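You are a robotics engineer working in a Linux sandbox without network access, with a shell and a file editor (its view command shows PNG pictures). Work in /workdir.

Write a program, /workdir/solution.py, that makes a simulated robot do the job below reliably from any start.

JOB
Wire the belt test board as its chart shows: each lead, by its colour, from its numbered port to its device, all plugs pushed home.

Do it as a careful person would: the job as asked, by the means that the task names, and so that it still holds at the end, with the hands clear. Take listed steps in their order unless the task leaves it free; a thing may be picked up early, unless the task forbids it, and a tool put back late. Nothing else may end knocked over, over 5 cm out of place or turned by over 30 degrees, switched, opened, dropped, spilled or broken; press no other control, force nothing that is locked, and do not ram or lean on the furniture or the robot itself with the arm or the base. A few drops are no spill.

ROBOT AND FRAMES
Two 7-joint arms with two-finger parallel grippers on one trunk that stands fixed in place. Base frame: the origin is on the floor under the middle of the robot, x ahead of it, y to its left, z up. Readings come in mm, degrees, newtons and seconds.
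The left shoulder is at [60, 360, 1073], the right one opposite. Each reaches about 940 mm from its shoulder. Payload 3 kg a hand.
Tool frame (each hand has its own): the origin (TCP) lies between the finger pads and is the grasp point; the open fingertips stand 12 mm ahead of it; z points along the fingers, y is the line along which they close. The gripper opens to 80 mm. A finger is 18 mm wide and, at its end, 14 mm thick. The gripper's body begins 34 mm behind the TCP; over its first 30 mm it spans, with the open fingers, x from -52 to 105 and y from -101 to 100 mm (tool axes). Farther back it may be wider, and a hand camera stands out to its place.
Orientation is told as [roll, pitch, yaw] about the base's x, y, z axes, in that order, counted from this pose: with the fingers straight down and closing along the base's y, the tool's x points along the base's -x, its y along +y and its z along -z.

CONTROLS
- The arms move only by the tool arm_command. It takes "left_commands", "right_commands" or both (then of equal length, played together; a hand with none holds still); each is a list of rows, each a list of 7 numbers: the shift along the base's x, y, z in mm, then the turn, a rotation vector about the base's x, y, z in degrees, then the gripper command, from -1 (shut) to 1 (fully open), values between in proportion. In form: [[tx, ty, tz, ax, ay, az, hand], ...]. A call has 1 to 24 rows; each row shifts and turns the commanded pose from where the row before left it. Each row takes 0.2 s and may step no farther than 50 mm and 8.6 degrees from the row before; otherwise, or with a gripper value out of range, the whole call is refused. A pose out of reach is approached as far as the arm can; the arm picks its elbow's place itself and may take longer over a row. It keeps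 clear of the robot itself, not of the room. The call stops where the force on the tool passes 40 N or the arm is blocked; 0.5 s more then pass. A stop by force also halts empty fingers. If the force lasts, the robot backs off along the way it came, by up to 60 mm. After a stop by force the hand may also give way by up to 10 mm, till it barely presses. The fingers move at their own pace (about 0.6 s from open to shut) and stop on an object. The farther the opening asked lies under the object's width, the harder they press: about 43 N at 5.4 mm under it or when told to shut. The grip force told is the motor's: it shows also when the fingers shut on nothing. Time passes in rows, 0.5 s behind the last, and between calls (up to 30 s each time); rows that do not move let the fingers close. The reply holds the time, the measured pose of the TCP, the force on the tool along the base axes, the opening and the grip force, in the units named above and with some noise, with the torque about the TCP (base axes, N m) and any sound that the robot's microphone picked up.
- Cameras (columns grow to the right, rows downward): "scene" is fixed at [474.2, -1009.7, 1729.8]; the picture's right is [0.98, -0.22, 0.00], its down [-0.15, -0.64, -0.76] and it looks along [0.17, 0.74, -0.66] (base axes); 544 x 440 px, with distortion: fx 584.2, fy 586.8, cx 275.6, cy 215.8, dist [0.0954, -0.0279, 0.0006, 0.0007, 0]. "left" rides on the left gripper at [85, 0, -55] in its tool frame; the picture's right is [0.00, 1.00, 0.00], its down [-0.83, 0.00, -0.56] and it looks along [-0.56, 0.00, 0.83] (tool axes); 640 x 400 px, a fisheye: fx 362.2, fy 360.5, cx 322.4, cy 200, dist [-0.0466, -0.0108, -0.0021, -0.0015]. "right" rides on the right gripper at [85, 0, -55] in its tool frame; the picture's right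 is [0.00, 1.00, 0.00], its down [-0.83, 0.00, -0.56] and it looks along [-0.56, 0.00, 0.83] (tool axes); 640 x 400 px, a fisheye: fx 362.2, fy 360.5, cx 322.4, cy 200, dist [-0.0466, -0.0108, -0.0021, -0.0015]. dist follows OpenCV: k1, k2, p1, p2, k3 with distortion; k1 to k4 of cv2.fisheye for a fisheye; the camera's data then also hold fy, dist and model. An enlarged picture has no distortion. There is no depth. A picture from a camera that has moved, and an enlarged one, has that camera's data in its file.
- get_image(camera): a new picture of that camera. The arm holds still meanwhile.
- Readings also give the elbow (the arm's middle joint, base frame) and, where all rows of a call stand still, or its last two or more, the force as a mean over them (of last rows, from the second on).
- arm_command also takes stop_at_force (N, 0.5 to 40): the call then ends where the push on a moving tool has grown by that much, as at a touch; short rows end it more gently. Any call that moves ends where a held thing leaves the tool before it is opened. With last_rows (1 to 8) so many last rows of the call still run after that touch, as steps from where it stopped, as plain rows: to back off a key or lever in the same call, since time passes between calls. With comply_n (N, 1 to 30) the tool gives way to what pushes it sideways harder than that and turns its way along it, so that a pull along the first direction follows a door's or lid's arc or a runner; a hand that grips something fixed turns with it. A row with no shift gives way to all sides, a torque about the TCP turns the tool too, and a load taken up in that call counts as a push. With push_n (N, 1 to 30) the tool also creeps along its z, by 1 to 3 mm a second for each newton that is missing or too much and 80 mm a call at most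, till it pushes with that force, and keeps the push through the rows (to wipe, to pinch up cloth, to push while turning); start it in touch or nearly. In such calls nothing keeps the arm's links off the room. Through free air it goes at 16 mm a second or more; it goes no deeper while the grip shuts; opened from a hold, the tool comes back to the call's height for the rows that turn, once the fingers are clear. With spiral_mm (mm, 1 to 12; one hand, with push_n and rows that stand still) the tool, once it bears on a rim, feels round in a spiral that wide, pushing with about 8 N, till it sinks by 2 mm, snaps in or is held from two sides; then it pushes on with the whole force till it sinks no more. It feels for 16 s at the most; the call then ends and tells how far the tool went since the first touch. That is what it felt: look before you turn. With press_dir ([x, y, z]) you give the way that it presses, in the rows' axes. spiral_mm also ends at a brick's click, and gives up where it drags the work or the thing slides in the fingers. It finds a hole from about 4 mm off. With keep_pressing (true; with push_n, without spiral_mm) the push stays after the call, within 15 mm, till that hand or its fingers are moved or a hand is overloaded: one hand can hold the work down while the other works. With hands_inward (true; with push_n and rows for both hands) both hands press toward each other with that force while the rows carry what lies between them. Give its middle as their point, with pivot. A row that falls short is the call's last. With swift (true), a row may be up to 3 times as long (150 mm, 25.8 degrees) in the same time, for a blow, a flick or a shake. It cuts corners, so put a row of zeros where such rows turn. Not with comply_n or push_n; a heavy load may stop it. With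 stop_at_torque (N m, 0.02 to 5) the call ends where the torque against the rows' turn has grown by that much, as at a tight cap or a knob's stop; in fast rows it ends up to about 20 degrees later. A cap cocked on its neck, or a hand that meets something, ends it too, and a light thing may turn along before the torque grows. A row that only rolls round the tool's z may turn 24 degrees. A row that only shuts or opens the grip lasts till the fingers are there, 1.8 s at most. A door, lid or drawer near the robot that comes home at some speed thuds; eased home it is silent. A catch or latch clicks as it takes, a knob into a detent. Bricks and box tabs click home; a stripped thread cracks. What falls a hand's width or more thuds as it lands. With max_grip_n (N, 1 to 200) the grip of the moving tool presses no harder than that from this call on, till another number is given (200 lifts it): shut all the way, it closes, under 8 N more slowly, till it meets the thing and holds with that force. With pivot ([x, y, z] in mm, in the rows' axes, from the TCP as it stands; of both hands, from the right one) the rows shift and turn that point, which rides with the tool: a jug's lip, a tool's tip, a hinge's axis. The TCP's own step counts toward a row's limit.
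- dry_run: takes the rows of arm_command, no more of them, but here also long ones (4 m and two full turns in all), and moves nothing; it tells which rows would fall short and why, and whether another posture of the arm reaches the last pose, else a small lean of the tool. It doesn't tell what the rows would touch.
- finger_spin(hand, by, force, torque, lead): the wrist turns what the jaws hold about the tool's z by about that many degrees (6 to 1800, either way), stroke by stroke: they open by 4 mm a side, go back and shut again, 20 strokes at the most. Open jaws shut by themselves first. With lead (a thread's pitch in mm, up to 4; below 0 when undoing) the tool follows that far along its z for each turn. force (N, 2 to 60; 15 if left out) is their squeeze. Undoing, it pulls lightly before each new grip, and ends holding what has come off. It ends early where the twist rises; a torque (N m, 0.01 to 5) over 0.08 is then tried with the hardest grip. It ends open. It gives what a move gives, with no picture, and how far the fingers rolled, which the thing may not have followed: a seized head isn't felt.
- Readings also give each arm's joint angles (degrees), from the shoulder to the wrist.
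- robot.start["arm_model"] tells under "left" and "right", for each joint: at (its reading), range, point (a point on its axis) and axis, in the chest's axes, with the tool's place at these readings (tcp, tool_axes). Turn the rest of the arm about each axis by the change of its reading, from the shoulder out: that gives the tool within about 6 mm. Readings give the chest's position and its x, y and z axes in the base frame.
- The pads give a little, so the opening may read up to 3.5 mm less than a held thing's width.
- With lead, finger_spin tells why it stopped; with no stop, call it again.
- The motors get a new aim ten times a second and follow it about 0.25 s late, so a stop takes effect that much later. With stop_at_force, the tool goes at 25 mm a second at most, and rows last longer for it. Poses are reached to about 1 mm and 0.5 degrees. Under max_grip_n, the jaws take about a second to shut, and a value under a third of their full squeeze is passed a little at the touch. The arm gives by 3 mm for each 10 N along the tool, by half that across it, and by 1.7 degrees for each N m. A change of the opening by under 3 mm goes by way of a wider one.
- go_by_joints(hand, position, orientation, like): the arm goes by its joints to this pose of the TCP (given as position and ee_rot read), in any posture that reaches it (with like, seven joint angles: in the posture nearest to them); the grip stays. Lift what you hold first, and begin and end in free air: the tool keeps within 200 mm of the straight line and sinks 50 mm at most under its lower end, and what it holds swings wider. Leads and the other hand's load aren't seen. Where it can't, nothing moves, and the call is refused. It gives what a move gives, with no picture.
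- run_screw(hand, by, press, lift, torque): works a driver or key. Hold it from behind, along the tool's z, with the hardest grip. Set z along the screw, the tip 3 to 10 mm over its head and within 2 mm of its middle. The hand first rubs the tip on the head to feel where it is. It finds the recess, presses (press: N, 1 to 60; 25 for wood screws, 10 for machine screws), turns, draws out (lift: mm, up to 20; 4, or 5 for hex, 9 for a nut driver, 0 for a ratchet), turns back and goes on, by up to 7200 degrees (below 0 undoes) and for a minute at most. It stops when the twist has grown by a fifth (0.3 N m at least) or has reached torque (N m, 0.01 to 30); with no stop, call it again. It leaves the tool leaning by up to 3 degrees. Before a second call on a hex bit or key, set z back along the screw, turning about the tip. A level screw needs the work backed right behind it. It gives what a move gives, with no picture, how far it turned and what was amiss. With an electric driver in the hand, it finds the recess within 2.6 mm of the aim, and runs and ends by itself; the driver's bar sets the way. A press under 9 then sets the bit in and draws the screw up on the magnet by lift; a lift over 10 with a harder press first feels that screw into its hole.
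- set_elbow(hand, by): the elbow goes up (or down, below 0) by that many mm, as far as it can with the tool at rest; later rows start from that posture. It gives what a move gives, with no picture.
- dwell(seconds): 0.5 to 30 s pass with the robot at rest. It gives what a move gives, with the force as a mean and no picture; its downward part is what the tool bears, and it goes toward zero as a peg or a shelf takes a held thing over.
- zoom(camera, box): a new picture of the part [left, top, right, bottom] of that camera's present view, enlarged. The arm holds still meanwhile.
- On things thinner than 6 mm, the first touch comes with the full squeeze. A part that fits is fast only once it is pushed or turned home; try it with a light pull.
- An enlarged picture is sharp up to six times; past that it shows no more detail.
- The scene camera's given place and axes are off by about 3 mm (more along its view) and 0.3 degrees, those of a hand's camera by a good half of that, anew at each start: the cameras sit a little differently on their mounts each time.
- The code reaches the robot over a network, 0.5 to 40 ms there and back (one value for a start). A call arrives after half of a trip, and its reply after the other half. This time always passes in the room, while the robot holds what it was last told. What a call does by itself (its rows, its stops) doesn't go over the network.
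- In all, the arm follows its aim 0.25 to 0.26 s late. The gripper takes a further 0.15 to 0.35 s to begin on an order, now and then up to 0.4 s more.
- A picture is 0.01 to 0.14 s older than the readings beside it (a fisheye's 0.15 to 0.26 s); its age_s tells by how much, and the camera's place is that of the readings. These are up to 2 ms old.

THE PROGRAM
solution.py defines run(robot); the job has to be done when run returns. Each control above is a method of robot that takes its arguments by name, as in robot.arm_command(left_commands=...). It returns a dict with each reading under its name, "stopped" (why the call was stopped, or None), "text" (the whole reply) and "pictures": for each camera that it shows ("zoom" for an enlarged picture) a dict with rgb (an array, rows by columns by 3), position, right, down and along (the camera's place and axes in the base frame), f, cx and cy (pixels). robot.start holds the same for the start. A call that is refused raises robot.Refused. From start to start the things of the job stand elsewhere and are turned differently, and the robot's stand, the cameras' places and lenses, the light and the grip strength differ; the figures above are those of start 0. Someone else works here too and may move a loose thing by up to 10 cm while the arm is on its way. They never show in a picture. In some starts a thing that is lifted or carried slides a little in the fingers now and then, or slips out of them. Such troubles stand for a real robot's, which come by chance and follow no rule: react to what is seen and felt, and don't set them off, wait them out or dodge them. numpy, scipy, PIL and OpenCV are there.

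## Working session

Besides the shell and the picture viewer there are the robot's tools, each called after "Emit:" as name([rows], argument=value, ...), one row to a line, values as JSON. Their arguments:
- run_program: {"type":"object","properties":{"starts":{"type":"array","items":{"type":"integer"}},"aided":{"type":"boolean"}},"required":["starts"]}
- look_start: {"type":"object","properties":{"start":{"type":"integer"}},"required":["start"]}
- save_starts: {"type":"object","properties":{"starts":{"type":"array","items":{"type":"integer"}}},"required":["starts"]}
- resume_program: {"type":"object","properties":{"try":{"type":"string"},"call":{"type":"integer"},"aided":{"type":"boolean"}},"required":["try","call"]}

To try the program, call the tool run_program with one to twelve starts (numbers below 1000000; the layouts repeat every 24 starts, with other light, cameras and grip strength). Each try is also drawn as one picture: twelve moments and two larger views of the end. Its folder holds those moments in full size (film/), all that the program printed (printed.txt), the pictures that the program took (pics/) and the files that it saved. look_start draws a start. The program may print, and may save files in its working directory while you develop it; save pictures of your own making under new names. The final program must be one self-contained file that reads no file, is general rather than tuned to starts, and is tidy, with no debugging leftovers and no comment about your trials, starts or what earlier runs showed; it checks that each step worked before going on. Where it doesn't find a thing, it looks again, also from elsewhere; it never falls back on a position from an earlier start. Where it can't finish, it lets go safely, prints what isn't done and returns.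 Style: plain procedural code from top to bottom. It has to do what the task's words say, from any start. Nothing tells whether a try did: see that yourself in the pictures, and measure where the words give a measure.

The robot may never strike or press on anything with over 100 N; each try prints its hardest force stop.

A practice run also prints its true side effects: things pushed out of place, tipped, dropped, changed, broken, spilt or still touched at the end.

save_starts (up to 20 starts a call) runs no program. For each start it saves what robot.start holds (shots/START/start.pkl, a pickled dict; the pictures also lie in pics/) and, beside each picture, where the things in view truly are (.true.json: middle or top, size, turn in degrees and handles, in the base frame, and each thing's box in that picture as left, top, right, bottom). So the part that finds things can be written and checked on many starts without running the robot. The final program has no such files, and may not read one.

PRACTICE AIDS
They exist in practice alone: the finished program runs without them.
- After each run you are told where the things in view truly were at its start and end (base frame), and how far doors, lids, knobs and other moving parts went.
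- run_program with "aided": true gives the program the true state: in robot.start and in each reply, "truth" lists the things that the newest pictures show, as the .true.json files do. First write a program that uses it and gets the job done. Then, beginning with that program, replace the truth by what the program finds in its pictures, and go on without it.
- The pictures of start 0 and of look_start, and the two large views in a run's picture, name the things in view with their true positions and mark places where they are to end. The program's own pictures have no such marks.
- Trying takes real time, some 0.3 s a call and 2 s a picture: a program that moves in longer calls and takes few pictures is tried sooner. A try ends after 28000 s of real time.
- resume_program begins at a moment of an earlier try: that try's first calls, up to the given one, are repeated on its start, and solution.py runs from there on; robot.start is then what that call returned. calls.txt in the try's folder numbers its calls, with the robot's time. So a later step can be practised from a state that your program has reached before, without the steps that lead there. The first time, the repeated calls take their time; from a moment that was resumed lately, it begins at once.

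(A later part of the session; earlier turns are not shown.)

View /workdir/v/replug040.png

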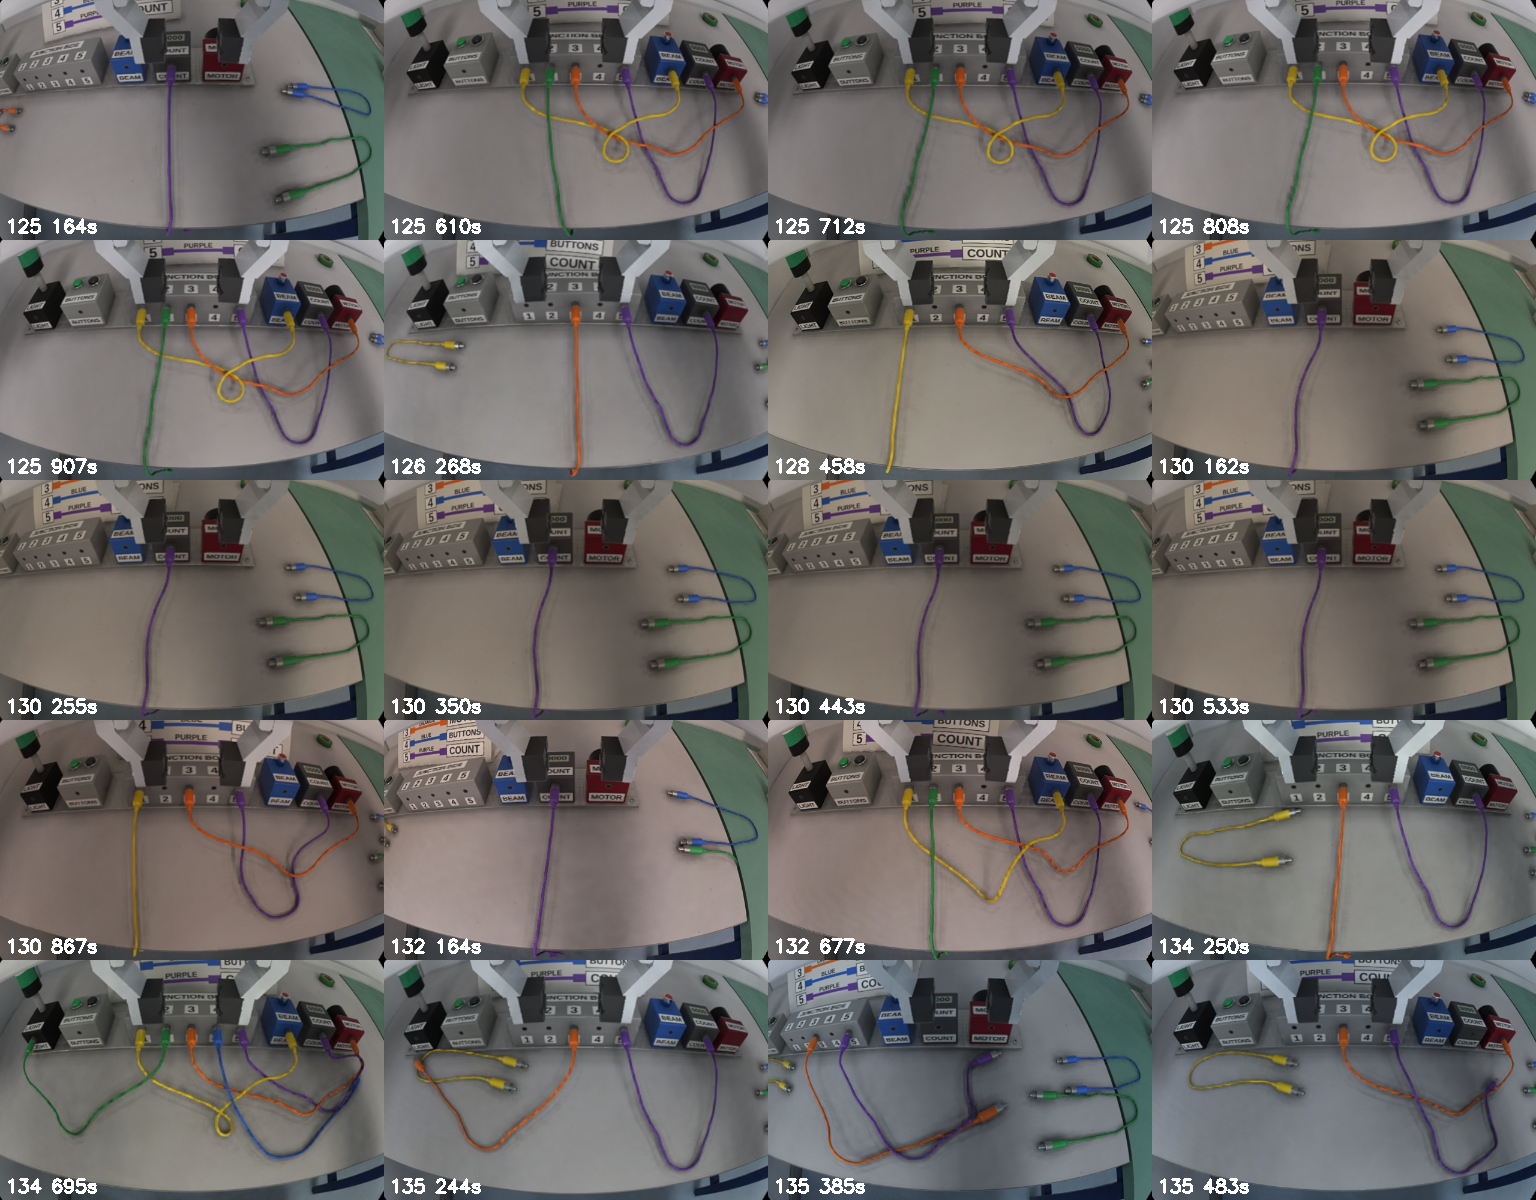

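```bash
cd /workdir; cat > t_over.py <<'EOF'
import sys,glob,re,collections,os
for pre in sys.argv[1:]:
    C=collections.defaultdict(lambda:[0,0,0]); rows=[]
    for run in sorted(glob.glob('runs/'+pre+'*')):
        if not os.path.exists(run+'/log.txt'): continue
        ev=[]; col=None; sock=None; mode=None; n=collections.Counter(); side=0
        L=open(run+'/log.txt').read().split('\n'); last={}
        for i,l in enumerate(L):
            m=re.match(r'closer \d+ .* (\w+)>(-?\d+) .* s(-?1) ',l)
            if m: col,sock,mode=m[1],int(m[2]),('carry',0); side=int(m[3])
            if l.startswith('anew'):
                col=l.split()[1]; nxt=next((x for x in L[i:] if x.startswith('tow')),'')
                if col in last and last[col][0] is not None:
                    C[last[col][0]][1 if nxt.endswith('True') else 2]+=1
                sock=last[col][1] if col in last else 0; side=last[col][2] if col in last else 0; n[col]=0; mode=('anew',0)
            if l.startswith('tow'):
                sp=int(l.split()[1])-sock
                mode=(('re' if mode[0]=='anew' else '')+'tow'+('' if sp*side>0 else '-against'),'<320' if abs(sp)<320 else '320-350' if abs(sp)<=350 else '>350')
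            if l.startswith('push') and l.endswith('True'):
                n[col]+=1
                if n[col]==1: C[mode][0]+=1; last[col]=(mode,sock,side)
                else: last[col]=(None,sock,side)
    print(pre); [print('  ',k,'n, over edge, other',v) for k,v in sorted(C.items(),key=str)]
EOF
python3 t_over.py '02[68]' 034 039 '03[57]'; sed -n 1,60p ex/tow1.py
```

```text
02[68]
   ('carry', 0) n, over edge, other [3, 0, 1]
   ('retow', '320-350') n, over edge, other [8, 1, 1]
   ('retow', '<320') n, over edge, other [17, 3, 3]
   ('retow', '>350') n, over edge, other [8, 2, 1]
   ('retow-against', '320-350') n, over edge, other [8, 2, 0]
   ('retow-against', '<320') n, over edge, other [1, 0, 0]
   ('retow-against', '>350') n, over edge, other [1, 0, 0]
   ('tow', '320-350') n, over edge, other [88, 18, 8]
   ('tow', '<320') n, over edge, other [1, 0, 1]
   ('tow', '>350') n, over edge, other [21, 0, 1]
   ('tow-against', '320-350') n, over edge, other [6, 0, 2]
   ('tow-against', '<320') n, over edge, other [1, 0, 0]
034
   ('retow', '320-350') n, over edge, other [3, 0, 0]
   ('retow', '<320') n, over edge, other [2, 0, 0]
   ('retow', '>350') n, over edge, other [6, 0, 0]
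   ('retow-against', '320-350') n, over edge, other [1, 0, 0]
   ('tow', '320-350') n, over edge, other [46, 6, 3]
   ('tow', '>350') n, over edge, other [11, 1, 2]
   ('tow-against', '320-350') n, over edge, other [2, 0, 0]
039
   ('retow', '320-350') n, over edge, other [2, 1, 0]
   ('retow', '<320') n, over edge, other [5, 1, 0]
   ('retow', '>350') n, over edge, other [3, 0, 0]
   ('retow-against', '320-350') n, over edge, other [2, 0, 0]
   ('retow-against', '<320') n, over edge, other [1, 0, 0]
   ('tow', '320-350') n, over edge, other [42, 8, 0]
   ('tow', '<320') n, over edge, other [3, 2, 0]
   ('tow', '>350') n, over edge, other [11, 0, 0]
   ('tow-against', '320-350') n, over edge, other [3, 0, 0]
   ('tow-against', '>350') n, over edge, other [1, 0, 0]
03[57]
   ('carry', 0) n, over edge, other [84, 2, 7]
   ('retow', '320-350') n, over edge, other [5, 0, 0]
   ('retow', '<320') n, over edge, other [2, 0, 1]
   ('retow', '>350') n, over edge, other [2, 0, 0]
   ('retow-against', '320-350') n, over edge, other [4, 0, 0]
   ('retow-against', '<320') n, over edge, other [4, 0, 2]
   ('retow-against', '>350') n, over edge, other [3, 0, 0]
   ('tow', '320-350') n, over edge, other [11, 1, 0]
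   ('tow', '<320') n, over edge, other [7, 0, 0]
   ('tow', '>350') n, over edge, other [4, 0, 1]
   ('tow-against', '320-350') n, over edge, other [4, 0, 0]
   ('tow-against', '<320') n, over edge, other [1, 0, 0]
   ('tow-against', '>350') n, over edge, other [6, 2, 0]
NT=30
import json
def true_plugs(job, colour):
    out = job.robot.get_image(camera="scene"); t = out.get('truth')
    t = t.get('things', t) if isinstance(t, dict) else t
    if isinstance(t, dict): t = [x for v in t.values() for x in (v.get('things', []) if isinstance(v, dict) else v)]
    P = {}
    for x in t:
        if x['name'].startswith(colour): P[(x['name'], tuple(x['centre']))] = 1
    return [(n.split()[1], to_board(job, c).round().tolist()) for n, c in P]

def trials(job, masks, plugs, grasp, *a):
    hand, colour = grasp.hand, grasp.plug.colour
    rng = np.random.default_rng(int(abs(job.origin[1] * 1000 + grasp.place[0] * 77)))
    DEBUG("chirality", hand, grasp.plug.side, round(job.origin[1]))
    for n in range(NT):
        side = grasp.plug.side if rng.random() < 0.7 else -grasp.plug.side
        centre = (-100 if hand == "right" else 100)
        S = float(rng.choice([300, 360, 420])); socket = centre - side * 170
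        psi = -side * float(rng.choice([0, 35, 65])); lam = float(rng.choice([10, 30, 45])); k = float(rng.choice([0.6, 0.8, 1.0]))
        xb = float(rng.choice([-170, -130])); xm = float(rng.choice([-190, -140])); step = float(rng.choice([12, 22])); Z = float(rng.choice([500, 540]))
        def at(x, s, z, yaw): return np.array([x, socket + side * s, z]) + 60 * heading(yaw)
        while not within_reach(job, hand, at(-190, S + 45, Z + 10, psi), psi, lam) and abs(socket) < 420: socket += 20 * SIDE[hand]
        if abs(socket) >= 420: continue
        now, (y0, _, _) = pose(job, hand)
        ok = move(job, hand, [(at_height([min(now[0], -100), now[1]], 110), y0, LEAN), (at(-190, S + 20, Z, psi), psi, lam)], step=22.0, rest=3)
        top = (pose(job, hand)[0] - at(-190, S + 20, Z, psi)).round().tolist()
        b0 = true_plugs(job, colour) if n % 3 == 0 else None
        ok &= move(job, hand, [(at(xb, S - 20, 455, psi), psi, lam), (at(xm, 0.25 * S, 455 - k * (0.75 * S - 20), psi), psi * 0.8, (lam + LEAN) / 2),
                               (ready_place(socket), 0.0, LEAN), (np.array([-42.0, socket, 64]), 0.0, LEAN)], step=step, rest=4)
        with open('trials.txt', 'a') as f:
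            print(json.dumps(dict(n=n, ok=bool(ok), gap=gap(job, hand), hand=hand, chir=int(grasp.plug.side), side=int(side), socket=socket, S=S, psi=abs(psi), lam=lam, k=k, xb=xb, xm=xm, step=step, Z=Z, top=top, b0=b0, end=true_plugs(job, colour))), file=f)
        if gap(job, hand) < 8: break
    raise GiveUp("done")
bring = trials
```

```bash
cd /workdir && cmp solution.py final_v10.py && echo same && wc -l solution.py && ls && diff -r src src_v10 && echo src_same
```

```text
same
1542 solution.py
L.sh
__pycache__
at.py
build.sh
dbg.py
dev.py
e_v10.py
e_v10b.py
e_v10c.py
e_v9.py
e_v9b.py
e_v9c.py
e_v9d.py
ed.py
ex
exp.sh
fin.sh
final_v10.py
final_v7.py
lay.py
lay2.py
lg.py
m1.py
m2.py
m3.py
m4.py
m5.py
mk.sh
mont.py
ms.py
multi.py
pics
pl.py
runs
sheet.py
shots
sol.py
sol_old.py
solution.py
src
src_v1
src_v10
src_v2
src_v3
src_v4
src_v5
src_v5b
src_v6
src_v7
src_v8
src_v9
start0
t1.py
t10.py
t11.py
t12.py
t2.py
t3.py
t4.py
t5.py
t6.py
t7.py
t8.py
t9.py
t_adj.py
t_adj2.py
t_adj3.py
t_adj4.py
t_adj5.py
t_lay.py
t_over.py
t_pull.py
t_relay.py
t_tow.py
tchart.py
tfit.py
tl.py
tl2.py
tr.py
v
src_same
```

```bash
cd /workdir && wc -l src/* && cat src/e_plan.py
```

```text
  286 src/a_base.py
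   66 src/b_board.py
  183 src/c_calib.py
  230 src/d_survey.py
  416 src/e_plan.py
  293 src/f_handle.py
   91 src/g_run.py
 1565 total
# ---------------------------------------------------------------- where a hand can go

def wound_yaw(job, hand, places, yaws):
    """The yaws, counted on so that the wrist is nearest to the middle of its range."""
    middle = bearing(job, hand, places)[0] + SIDE[hand] * np.mean(WRIST_RANGE)
    return middle + wrap(yaws - middle)


def within_reach(job, hand, places, yaws, lean=LEAN, roll=0.0):
    """Whether the arm can take these poses in its ordinary posture."""
    ahead, aside, up = tool_axes(0.0, lean, roll)[:, 2]
    fingers = ahead * heading(yaws) + aside * heading(yaws + 90) + [0, 0, up]
    out = places - to_board(job, SHOULDER * [1, SIDE[hand], 1])
    wrist = out - 207 * fingers - 88 * unit(out - fingers * (out * fingers).sum(-1, keepdims=True))
    twist = SIDE[hand] * (wound_yaw(job, hand, places, yaws) - bearing(job, hand, places)[0])
    return (np.linalg.norm(wrist, axis=-1) < ARM_LENGTH) & (twist > WRIST_RANGE[0]) & (twist < WRIST_RANGE[1])


def socket_roll(job, hand, socket):
    """The roll toward its own shoulder that lets a hand reach a socket on the robot's other side."""
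    across = -SIDE[hand] * (job.origin[1] + socket)
    return -SIDE[hand] * float(np.clip((across - 45) / 4.5, 0, 12))


def serves(job, hand, socket, lean=LEAN + 6):
    """Whether the hand can push a plug home in that socket."""
    place = np.array([SEATED_X - 4, socket, SOCKET_Z + 6])
    return within_reach(job, hand, place, 0.0, lean, socket_roll(job, hand, socket))


def server(job, socket):
    """The hand whose shoulder is nearer to a socket."""
    return min(HANDS, key=lambda hand: bearing(job, hand, np.array([0.0, socket, 0]))[1])


def hand_points(places, yaws, widths):
    """Points on the underside of the hand at these poses and openings."""
    parts = [(*patch([-13, 13], np.linspace(-90, 90, 13)), 33), (*patch([-20, 0, 20], [-105, -92, 92, 105]), 45),
             (*patch([30, 52], [-14, 0, 14]), 45), (*patch([-70, -88, -105], [-22, 0, 22]), 42),
             (*patch([-9, 9], [-27, 27]), 25), (*patch([-9, 9], [-15.5, -1, 1, 15.5]), -12)]
    ahead, aside = (np.concatenate([part[k] for part in parts]).astype(float) for k in (0, 1))
    up = np.concatenate([np.full(len(part[0]), float(part[2])) for part in parts])
    aside = aside + np.sign(aside) * (up < 30) * np.reshape(widths, (-1, 1)) / 2
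    cos, sin = np.cos(np.radians(LEAN)), np.sin(np.radians(LEAN))
    return spread(places, yaws, ahead * cos - up * sin, aside) + np.outer(ahead * sin + up * cos, [0, 0, 1])


def is_clear(job, places, yaws, widths=30.0):
    """Whether the hand keeps off the board, the plugs in it and the cable right behind them."""
    x, y, z = np.moveaxis(hand_points(places, yaws, widths), -1, 0)
    beyond = past_sockets(job, y)
    clash = (beyond < 55) & ((x > 25) | (x > -5) & (z < BOX_HEIGHT)) | (beyond < PLATE_RIM) & (x > -11) & (z < 8)
    clash |= (y > HAND_ROOM[1]) | (y < -HAND_ROOM[-1])
    behind = np.clip(-50 - x, 0, None)
    low = (behind < 40) & (z < SOCKET_Z + PLUG_RADIUS + 4 - 0.7 * behind)
    for _, socket in seated_plugs(job):
        clash |= low & (np.abs(y - socket) < PLUG_RADIUS + 6 + 0.4 * behind)
    return ~clash.any(1)


# ---------------------------------------------------------------- choosing a grasp

def plug_map(plugs):
    """Where these plugs lie, their bare ends included."""
    filled = np.zeros(MAP.shape[:2], bool)
    for plug in plugs:
        for along, radius in (((-24.0, PLUG_TIP - PIN_LENGTH), PLUG_RADIUS), ((0.0, PLUG_TIP), 4.0)):
            shape = patch(np.arange(*along, 0.5), np.arange(-radius, radius, 0.5))
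            filled[cell(spread(plug.place, plug.yaw, *shape))] = True
    return filled


def clutter_map(job, masks, plugs):
    """What lies on the bench: 1 for the cable of a loose lead, 3 for plugs and for finished leads."""
    cables = np.max([mask * (1 if open_sockets(job, colour) else 3) for colour, mask in masks.items()], 0)
    return np.where(plug_map(plugs), np.float32(3), cables)


def holds(plug, errand):
    """Where to hold a plug's body or cable for an errand: places, directions, distances back from its middle, doubts.

    The doubt is high where the plug is unclear, or where the cable may be two strands."""
    if errand.kind == "wire":
        back = GRIP_BACK + np.array([0.0, 4, -4])
        doubt = 70 * max(0.75 - plug.score, 0)
        return plug.place - back[:, None] * heading(plug.yaw), np.full(3, plug.yaw), back, np.full(3, doubt)
    found = np.zeros((0, 6))
    points, distance = MAP[np.isfinite(plug.distance)], plug.distance[np.isfinite(plug.distance)]
    for along in range(125, 256, 10) if errand.kind == "pull" else range(38, 147, 9):
        ring = points[np.abs(distance - along) < 1.5]
        while len(ring):
            here = np.linalg.norm(ring - ring[0], axis=1) < 7
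            away = np.linalg.norm(points - ring[here].mean(0), axis=1)
            near = (away < 11) & (np.abs(distance - along) < 14)
            ring = ring[~here]
            if 50 < near.sum() < 185:
                offsets = points[near] - points[near].mean(0)
                line = np.linalg.svd(offsets, full_matrices=False)[2][0]
                line *= -np.sign((offsets @ line) @ distance[near]) or 1
                bulk = ((away < 20) & (distance > 22)).sum()
                found = np.vstack([found, [*points[near].mean(0), direction(line), along, bulk]])
    doubt = 8 * np.clip(found[:, 5] / np.percentile([*found[:, 5], 260], 25) - 1.2, 0, None)
    return found[:, :3], found[:, 3], found[:, 4], doubt


def grasps(job, masks, plugs, plug, errand):
    """Ways to take hold of a plug or its cable, with what they cost in risk, as a record of arrays."""
    clutter = clutter_map(job, masks, plugs)
    places, lines, back, doubt = holds(plug, errand)
    on_body = errand.kind == "wire"
    k, flip, skew, shift = (grid.ravel() for grid in np.meshgrid(
        np.arange(len(back)), [0] if on_body else [0, 180],
        [0, 15, -15, 30, -30, 43, -43] + [57, -57] * (not on_body), [0, 3, -3, 8, -8, 17, -17]))
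    radius = PLUG_RADIUS if on_body else CABLE_RADIUS + 0.8
    width = 2 * (10 * np.tan(np.radians(np.abs(skew))) + radius / np.cos(np.radians(skew)) + 4 + np.abs(shift))
    k, flip, skew, shift, width = (a[width <= 80] for a in (k, flip, skew, shift, width))
    yaw = lines[k] + flip + skew
    place = places[k] + shift[:, None] * heading(yaw + 90) + [0, 0, GRASP_Z]

    ahead, aside = patch(np.arange(-10.0, 11, 2.5), np.arange(-1.0, 17, 2.5))
    under = sum(clutter[cell(spread(place, yaw, ahead, side * (aside + width[:, None] / 2)))].sum(1)
                for side in (1, -1))
    ahead, aside = patch(np.arange(-9.0, 10, 3), np.linspace(-0.5, 0.5, 21))
    points = spread(place, yaw, ahead, aside * width[:, None])
    between = cell(points)
    own = np.abs(ndimage.minimum_filter(plug.distance, 5)[between] - back[k, None]) < 25 + np.abs(skew[:, None]) / 2
    own &= np.abs(((points - places[k, None]) * heading(lines[k, None] + 90)).sum(-1)) < radius + 5
    own |= on_body & ndimage.maximum_filter(plug_map([plug]), 3)[between]
    own &= ~plug_map([other for other in plugs if other is not plug])[between]
    caught = (clutter[between] * ~own).sum(1) * width / 40
    cost = doubt[k] + 0.22 * under + 0.6 * caught + (skew / 25) ** 2 + np.abs(shift) / 9
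    cost += np.clip(-place[:, 0] - (BENCH_DEPTH - 15), 0, None) / (1 if on_body else 12)
    cost += NO_WAY * ~is_clear(job, place, yaw, width)
    for miss in job.misses:
        if miss.plug.colour == plug.colour:
            apart = np.linalg.norm(place - miss.place, axis=1)
            cost += 2.0 * ((np.abs(wrap(yaw - miss.yaw)) < 25) & (apart < 14))
            cost += 2.5 * ((apart < 35) & (on_body == miss.on_body))
    return Record(place=place, yaw=yaw, flip=flip, skew=skew, width=width, back=back[k], cost=cost)


def pull_facing(plugs, plug, places, yaws, side):
    """The hand's yaw at the end of a pull to that side, with the lead's plugs trailing straight behind it."""
    trailing = np.mean([other.place for other in plugs if other.colour == plug.colour], 0) - places
    return yaws + wrap(-90.0 * side - direction(trailing))


def best_grasp(job, masks, plugs, plug, ways, errand, hand):
    """The hand's cheapest grasp for an errand. A direct grasp takes a plug to its socket without laying it down."""
    yaw = wound_yaw(job, hand, ways.place, ways.yaw)
    line = yaw - ways.flip - ways.skew
    cost = ways.cost + NO_WAY * ~within_reach(job, hand, ways.place, yaw)
    if errand.kind == "pull":
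        facing = pull_facing(plugs, plug, ways.place, yaw, errand.side)
        cost += np.abs(ways.back - HALF_LEAD) / 30 + np.clip(np.abs(facing) - 95, 0, None) / 5
        cost += np.abs(facing - ways.skew) / 30
    elif errand.kind == "shift":
        cost += ways.back / 60 + ways.flip / 180 + np.abs(wrap(line - plug.yaw)) / 25
        cost += sum(3.0 * (np.abs(ways.back - back) < 22) for back in job.shifts[plug.colour])
    else:
        cost += np.abs(ways.back - GRIP_BACK) / 5 + np.clip(np.abs(yaw) - 110, 0, None) / 40
    options = []
    for back in np.unique(ways.back[cost < NO_WAY]):
        k = np.where(ways.back == back, cost, np.inf).argmin()
        grasp = Record(cost=cost[k], plug=plug, errand=errand, hand=hand, on_body=errand.kind == "wire",
                       direct=errand.kind == "wire" and serves(job, hand, errand.socket), place=ways.place[k],
                       yaw=yaw[k], line=line[k], skew=ways.skew[k], width=ways.width[k], back=back)
        if errand.kind == "shift":
            grasp.target = shift_target(job, masks, plugs, grasp)
            grasp.cost += grasp.target.cost
        options.append((grasp, 0))
    return cheapest(options) or Record(cost=NO_WAY)


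# ---------------------------------------------------------------- choosing where things go

def crowding(job, masks, plugs, colour, spots, yaws, blur=10):
    """The cost of laying a plug at these spots, from the other leads that lie there."""
    clutter = clutter_map(job, {**masks, colour: 0 * masks[colour]}, [plug for plug in plugs if plug.colour != colour])
    around = spread(spots, yaws, *patch([-18.0, 4.0], [-20.0, 0, 20]))
    return 45 * cv2.GaussianBlur(clutter, (0, 0), blur)[cell(around)].mean(1)


def used_before(job, colour, spots):
    """How often a plug of that lead has been laid near these spots."""
    return sum(np.linalg.norm(spots - place, axis=1) < 35 for own, place in job.laid if own == colour)


def ready_pose(job, hand, socket):
    """Where and how the hand waits with a plug for that socket."""
    return np.array([-68.0, socket, CARRY_Z]), 0.0, LEAN, socket_roll(job, hand, socket)


def needs_tow(job, plugs, plug, socket):
    """Whether the lead's other plug has to be laid elsewhere when this one goes to a socket."""
    return not job.plugged[plug.colour] and not any(
        other.colour == plug.colour and abs(other.place[1] - plug.place[1]) > 200
        and abs(plug.place[1] - socket) < 170 and 230 < abs(other.place[1] - socket) < 410 for other in plugs)


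def edge_risks(job, masks, plugs, colour, socket):
    """Whether a lead hangs over an edge or may catch on one, and the place before the bench where it comes free."""
    own = np.vstack([MAP[masks[colour] > 0.5], [0.0, socket, 0.0]])
    inside = np.minimum(own[:, 0] + BENCH_DEPTH + 1, own[:, 1] + BENCH_SIDE)
    outside = [-BENCH_DEPTH - 60.0, np.clip(own[inside.argmin(), 1], 15 - BENCH_SIDE, HAND_ROOM[1] - 130), 130.0]
    missing = sum(plug.colour == colour and plug.score > 0.6 for plug in plugs) < len(open_sockets(job, colour))
    return Record(overhanging=missing and inside.min() < 4, may_snag=own[:, 1].min() < 4 - BENCH_SIDE,
                  outside=np.array(outside))


def can_hoist(job, hand, tops):
    """Whether the hand can hold a lead up at these places."""
    return (within_reach(job, hand, tops, 0.0, TOW_LEAN)
            & (tops[:, 1] < HAND_ROOM[1] - 110) & (tops[:, 1] > 70 - BENCH_SIDE))


def tow_plan(job, masks, plugs, colour, bend, hand, socket):
    """How to tow a lead to a socket so that its other plug comes to lie well: that plug's spot, the hand's top place.

    The lead folds most readily to the side to which it bends of itself. Its other plug touches down under the top
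    place, where it could sweep a loose lead off the bench."""
    risks = edge_risks(job, masks, plugs, colour, socket)
    span, side = patch(np.arange(220.0, 411, 10), [1, -1])
    spot = np.array([REST_X, socket, GRASP_Z]) + np.outer(side * span, [0, 1, 0])
    top = np.array([TOW_X - 12 * risks.may_snag, socket, TOW_Z]) + np.outer(side * span, [0, 1.17, 0])
    cost = np.clip(330 - span, 0, None) / 25 + np.abs(span - 340) / 80 + 2.0 * (side != bend)
    cost += 0.6 * crowding(job, masks, plugs, colour, spot, 60.0 * side, 22) + 2.0 * used_before(job, colour, spot)
    loose = np.max([masks[other] * (other != colour and not job.plugged[other]) for other in COLOURS], 0)
    swept = spread(top * [0, 1, 0], 0.0, *patch([REST_X - 25], [-45.0, 0, 45]))
    cost += 20 * cv2.GaussianBlur(loose, (0, 0), 25)[cell(swept)].max(1)
    cost += NO_WAY * ~(can_hoist(job, hand, top) & within_reach(job, hand, *ready_pose(job, hand, socket)))
    k = cost.argmin()
    return Record(cost=cost[k], spot=spot[k], top=top[k], risks=risks)


def taut_top(spots, yaws):
    """From where a hoisted lead is laid out straight, for its held plug to end at these spots."""
    return np.array([TAUT_X, 0, TOW_Z]) + (spots - TAUT_SPAN * heading(yaws)) * [0, 1, 0]


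def shift_target(job, masks, plugs, grasp):
    """Where to take a pinched cable so that its plug swings away from the lead's other plug and lies free."""
    plug, hand = grasp.plug, grasp.hand
    turn, skew = patch(np.outer([1, -1], np.arange(8.0, 33, 4)), [grasp.skew, 0, 25, -25, 45, -45])
    spot = at_height(plug.place, GRASP_Z) + HALF_LEAD * (heading(plug.yaw + turn) - heading(plug.yaw))
    swing = heading(grasp.line + turn * (1 + grasp.back / 160)) - heading(grasp.line)
    place, yaw = grasp.place + (HALF_LEAD - grasp.back) * swing, grasp.yaw - grasp.skew + turn + skew
    mate = next((other.place for other in plugs if other.colour == plug.colour and other is not plug),
                plug.place + 30 * plug.side * heading(plug.yaw + 90))
    across = turn * ((mate - plug.place) @ heading(plug.yaw + 90)) > 0
    cost = np.abs(np.abs(turn) - 12) / 16 + np.abs(skew) / 40 + 4.0 * across
    cost += np.clip(60 - np.linalg.norm((spot - mate)[:, :2], axis=1), 0, None) / 6
    cost += 0.5 * crowding(job, masks, plugs, plug.colour, spot, plug.yaw + turn)
    cost += sum(1.5 * ~is_clear(job, spot, plug.yaw + turn + error) for error in (-30, 0, 30))
    cost += 2.0 * used_before(job, plug.colour, spot)
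    good = (np.minimum(spot[:, 0], place[:, 0]) > 45 - BENCH_DEPTH) & (spot[:, 0] < -25)
    good &= (np.abs(spot[:, 1]) < BENCH_SIDE - 45) & within_reach(job, hand, place, yaw)
    good &= is_clear(job, place, yaw) & is_clear(job, (grasp.place + place) / 2, (grasp.yaw + yaw) / 2)
    good &= np.abs(wound_yaw(job, hand, place, yaw) - yaw) < 1
    cost += NO_WAY * ~good
    k = cost.argmin()
    return Record(cost=cost[k], spot=spot[k], place=place[k], yaw=yaw[k], lift=16.0 + 20 * across[k])


def relay_spot(job, masks, plugs, hand, colour, socket):
    """Where the hand can lay a plug so that it can be taken to its socket: its place and yaw, or None.

    A begun lead has to stay slack. One that is loose at both ends has to lie straight along the bench."""
    x, y, yaw = (grid.ravel() for grid in np.meshgrid(
        np.arange(-208.0, -111, 12), np.arange(-432.0, 433, 16), np.arange(-105.0, 106, 15)))
    spot = np.stack([x, y, np.full_like(x, GRASP_Z)], -1)
    inward = np.array([10.0, 0, 0])
    takers = [taker for taker in HANDS if serves(job, taker, socket) and abs(socket_roll(job, taker, socket)) < 8]
    stray = 15.0 if job.plugged[colour] else 0.0
    good = within_reach(job, hand, spot, yaw)
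    good &= np.any([within_reach(job, taker, spot + inward, yaw - stray)
                    & within_reach(job, taker, spot + inward, yaw + stray) for taker in takers], 0)
    if not job.plugged[colour]:
        good &= (np.abs(yaw) == 90) & (x > -190) & can_hoist(job, hand, taut_top(spot, yaw))
    good[good] = is_clear(job, spot[good], yaw[good])
    if not good.any():
        return None
    spot, yaw = spot[good], yaw[good]
    cost = np.abs(spot[:, 0] + 165) / 40 + np.abs(spot[:, 1] - socket) / 300
    cost += sum(2.0 * ~is_clear(job, spot + inward, yaw + turn) for turn in (-20, 20))
    cost += np.max([crowding(job, masks, plugs, colour, spot - slid * heading(yaw), yaw) for slid in (0, 12, 24)], 0)
    cost += 2.0 * used_before(job, colour, spot)
    hinge = spot - HALF_LEAD * heading(yaw)
    for seat in job.plugged[colour]:
        span = np.hypot(hinge[:, 0] + 50, hinge[:, 1] - seat)
        cost += np.clip(np.abs(hinge[:, 0] + 150) - 75, 0, None) / 15
        cost += np.clip(span - 190, 0, None) / 15 + np.clip(150 - span, 0, None) / 60
        cost += np.clip(1.5 - np.abs(spot[:, 1] - seat) / 50, 0, None)
    return spot[cost.argmin()], yaw[cost.argmin()]


def pull_target(job, masks, plugs, grasp):
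    """Where to take a pinched cable so that its lead lies straight in a free lane at the side: lane, place, yaw."""
    plug, side = grasp.plug, grasp.errand.side
    own = np.array([other.place for other in plugs if other.colour == plug.colour])
    others = all_but(masks, plug.colour) * (side * MAP[..., 1] > grasp.errand.limit - 30)
    taken = [job.lanes[colour][-1:] for colour in COLOURS if colour != plug.colour and not job.plugged[colour]]
    lane = min(PULL_LANES, key=lambda x: (others * np.exp(-((MAP[..., 0] - x) / 45) ** 2)).sum() / 6
               + abs(x - own[:, 0].mean()) + 300 * taken.count([x]))
    length = np.linalg.norm(own - grasp.place, axis=1).max()
    out = min(grasp.errand.limit + PULL_LANES[lane] + length, HAND_ROOM[side] - 110)
    aside = np.clip(plug.place[0] - own[:, 0].mean(), -22, 22) * (grasp.back < HALF_LEAD - 25)
    return lane, np.array([lane + aside, side * out, DRAG_Z]), pull_facing(plugs, plug, grasp.place, grasp.yaw, side)


# ---------------------------------------------------------------- choosing what to do

def loop_limit(job, colour, side):
    """How far to that side the lead's loop claims the bench once it is plugged in."""
    return max(side * y for y in job.wiring[colour]) + 45


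def pull_errand(job, colour, side):
    """The errand to pull a lead to its side, past the loops of as many others as there is room for."""
    limits = [loop_limit(job, other, side) for other in COLOURS if other != colour and open_sockets(job, other)]
    limits = [limit for limit in limits if limit + HALF_LEAD + 140 < HAND_ROOM[side]]
    return Record(kind="pull", side=side, limit=max(limits)) if limits and len(job.lanes[colour]) < 3 else None


def leads_in_way(job, masks, colour):
    """The untouched leads on which this one's loop would come to lie, each with the errand that clears it or None."""
    y = MAP[0, :, 1]
    claimed = (y < loop_limit(job, colour, 1) - 15) & (-y < loop_limit(job, colour, -1) - 15)
    found = {}
    for other in COLOURS:
        amount = (masks[other] > 0.5).sum(0)
        if other != colour and not job.plugged[other] and amount[claimed].sum() > 60:
            middle = y @ amount / amount.sum()
            errand = abs(middle) > 170 and pull_errand(job, other, int(np.sign(middle)))
            found[other] = errand if errand and errand.limit >= loop_limit(job, colour, errand.side) else None
    return found


def lead_cost(job, masks, plugs, colour):
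    """How unwise it is to wire this lead next. A begun lead comes first; then one that lies on top and in front."""
    cost = 2.0 * sum(miss.plug.colour == colour for miss in job.misses)
    if job.plugged[colour]:
        return cost - 60
    cost += 3.0 * min(times_covered(masks[colour]), 3) - 10.0 * (colour in [own for own, _ in job.laid[-1:]])
    cost += np.mean([plug.place[0] for plug in plugs if plug.colour == colour]) / 50
    return cost + sum(4 if errand else 30 for errand in leads_in_way(job, masks, colour).values())


def cheapest(options):
    """Of grasps, each with an extra cost, the cheapest that is possible, or None."""
    options = [(grasp.cost + extra, grasp) for grasp, extra in options if grasp.cost + extra < NO_WAY]
    return min(options, key=lambda option: option[0])[1] if options else None


def pull_grasp(job, masks, plugs, colour):
    """The grasp that clears another lead out of this one's way, or None."""
    errands = leads_in_way(job, masks, colour)
    options = []
    for plug in plugs:
        errand = errands.get(plug.colour)
        if errand:
            hand = "left" if errand.side > 0 else "right"
            ways = grasps(job, masks, plugs, plug, errand)
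            options.append((best_grasp(job, masks, plugs, plug, ways, errand, hand),
                            4 * times_covered(masks[plug.colour]) - errand.side * plug.hinge[1] / 100))
    return cheapest(options)


def wiring_grasp(job, masks, plugs, colour):
    """The grasp that best brings one of this lead's plugs toward one of its sockets, or None.

    A lead that is loose at both ends might slide off the bench, so it is seldom laid down on the way."""
    options = []
    for plug in (plug for plug in plugs if plug.colour == colour):
        ways = grasps(job, masks, plugs, plug, Record(kind="wire"))
        for socket, hand in product(open_sockets(job, colour), HANDS):
            grasp = best_grasp(job, masks, plugs, plug, ways, Record(kind="wire", socket=socket), hand)
            if grasp.cost >= NO_WAY:
                continue
            extra = abs(socket_roll(job, hand, socket)) / 6 if grasp.direct else RELAY_COST
            if not (grasp.direct or job.plugged[colour]):
                extra += 15 if relay_spot(job, masks, plugs, hand, colour, socket) else NO_WAY
            elif needs_tow(job, plugs, plug, socket):
                extra += 3 + tow_plan(job, masks, plugs, colour, plug.side, hand, socket).cost
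            options.append((grasp, extra))
    return cheapest([(grasp, extra) for grasp, extra in options if grasp.cost < WORST_GRASP]) or cheapest(options)


def shift_grasp(job, masks, plugs, colour):
    """The pinch of this lead's cable that best frees one of its plugs, or None."""
    errand = Record(kind="shift")
    options = []
    for plug in (plug for plug in plugs if plug.colour == colour):
        ways = grasps(job, masks, plugs, plug, errand)
        options += [(best_grasp(job, masks, plugs, plug, ways, errand, hand), 0) for hand in HANDS]
    return cheapest(options)


def next_step(job, masks, plugs):
    """The lead to work on now and the grasp to make. Without a grasp, the begun lead has to be laid anew."""
    colours = [colour for colour in COLOURS
               if len(job.plugged[colour]) == 1 or any(plug.colour == colour for plug in plugs)]
    DEBUG("leads", {c[0]: round(float(lead_cost(job, masks, plugs, c)), 1) for c in colours})
    for colour in sorted(colours, key=lambda colour: lead_cost(job, masks, plugs, colour)):
        grasp = wiring_grasp(job, masks, plugs, colour)
        if job.plugged[colour]:
            return colour, grasp if grasp and grasp.cost < WORST_GRASP else None
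        if grasp is None or grasp.cost > FAIR_GRASP:
            options = [(grasp, 0), (shift_grasp(job, masks, plugs, colour), len(job.shifts[colour]) - 2)]
            grasp = cheapest([option for option in options if option[0]])
        grasp = pull_grasp(job, masks, plugs, colour) or grasp
        if grasp:
            return grasp.plug.colour, grasp
    return None, None
```

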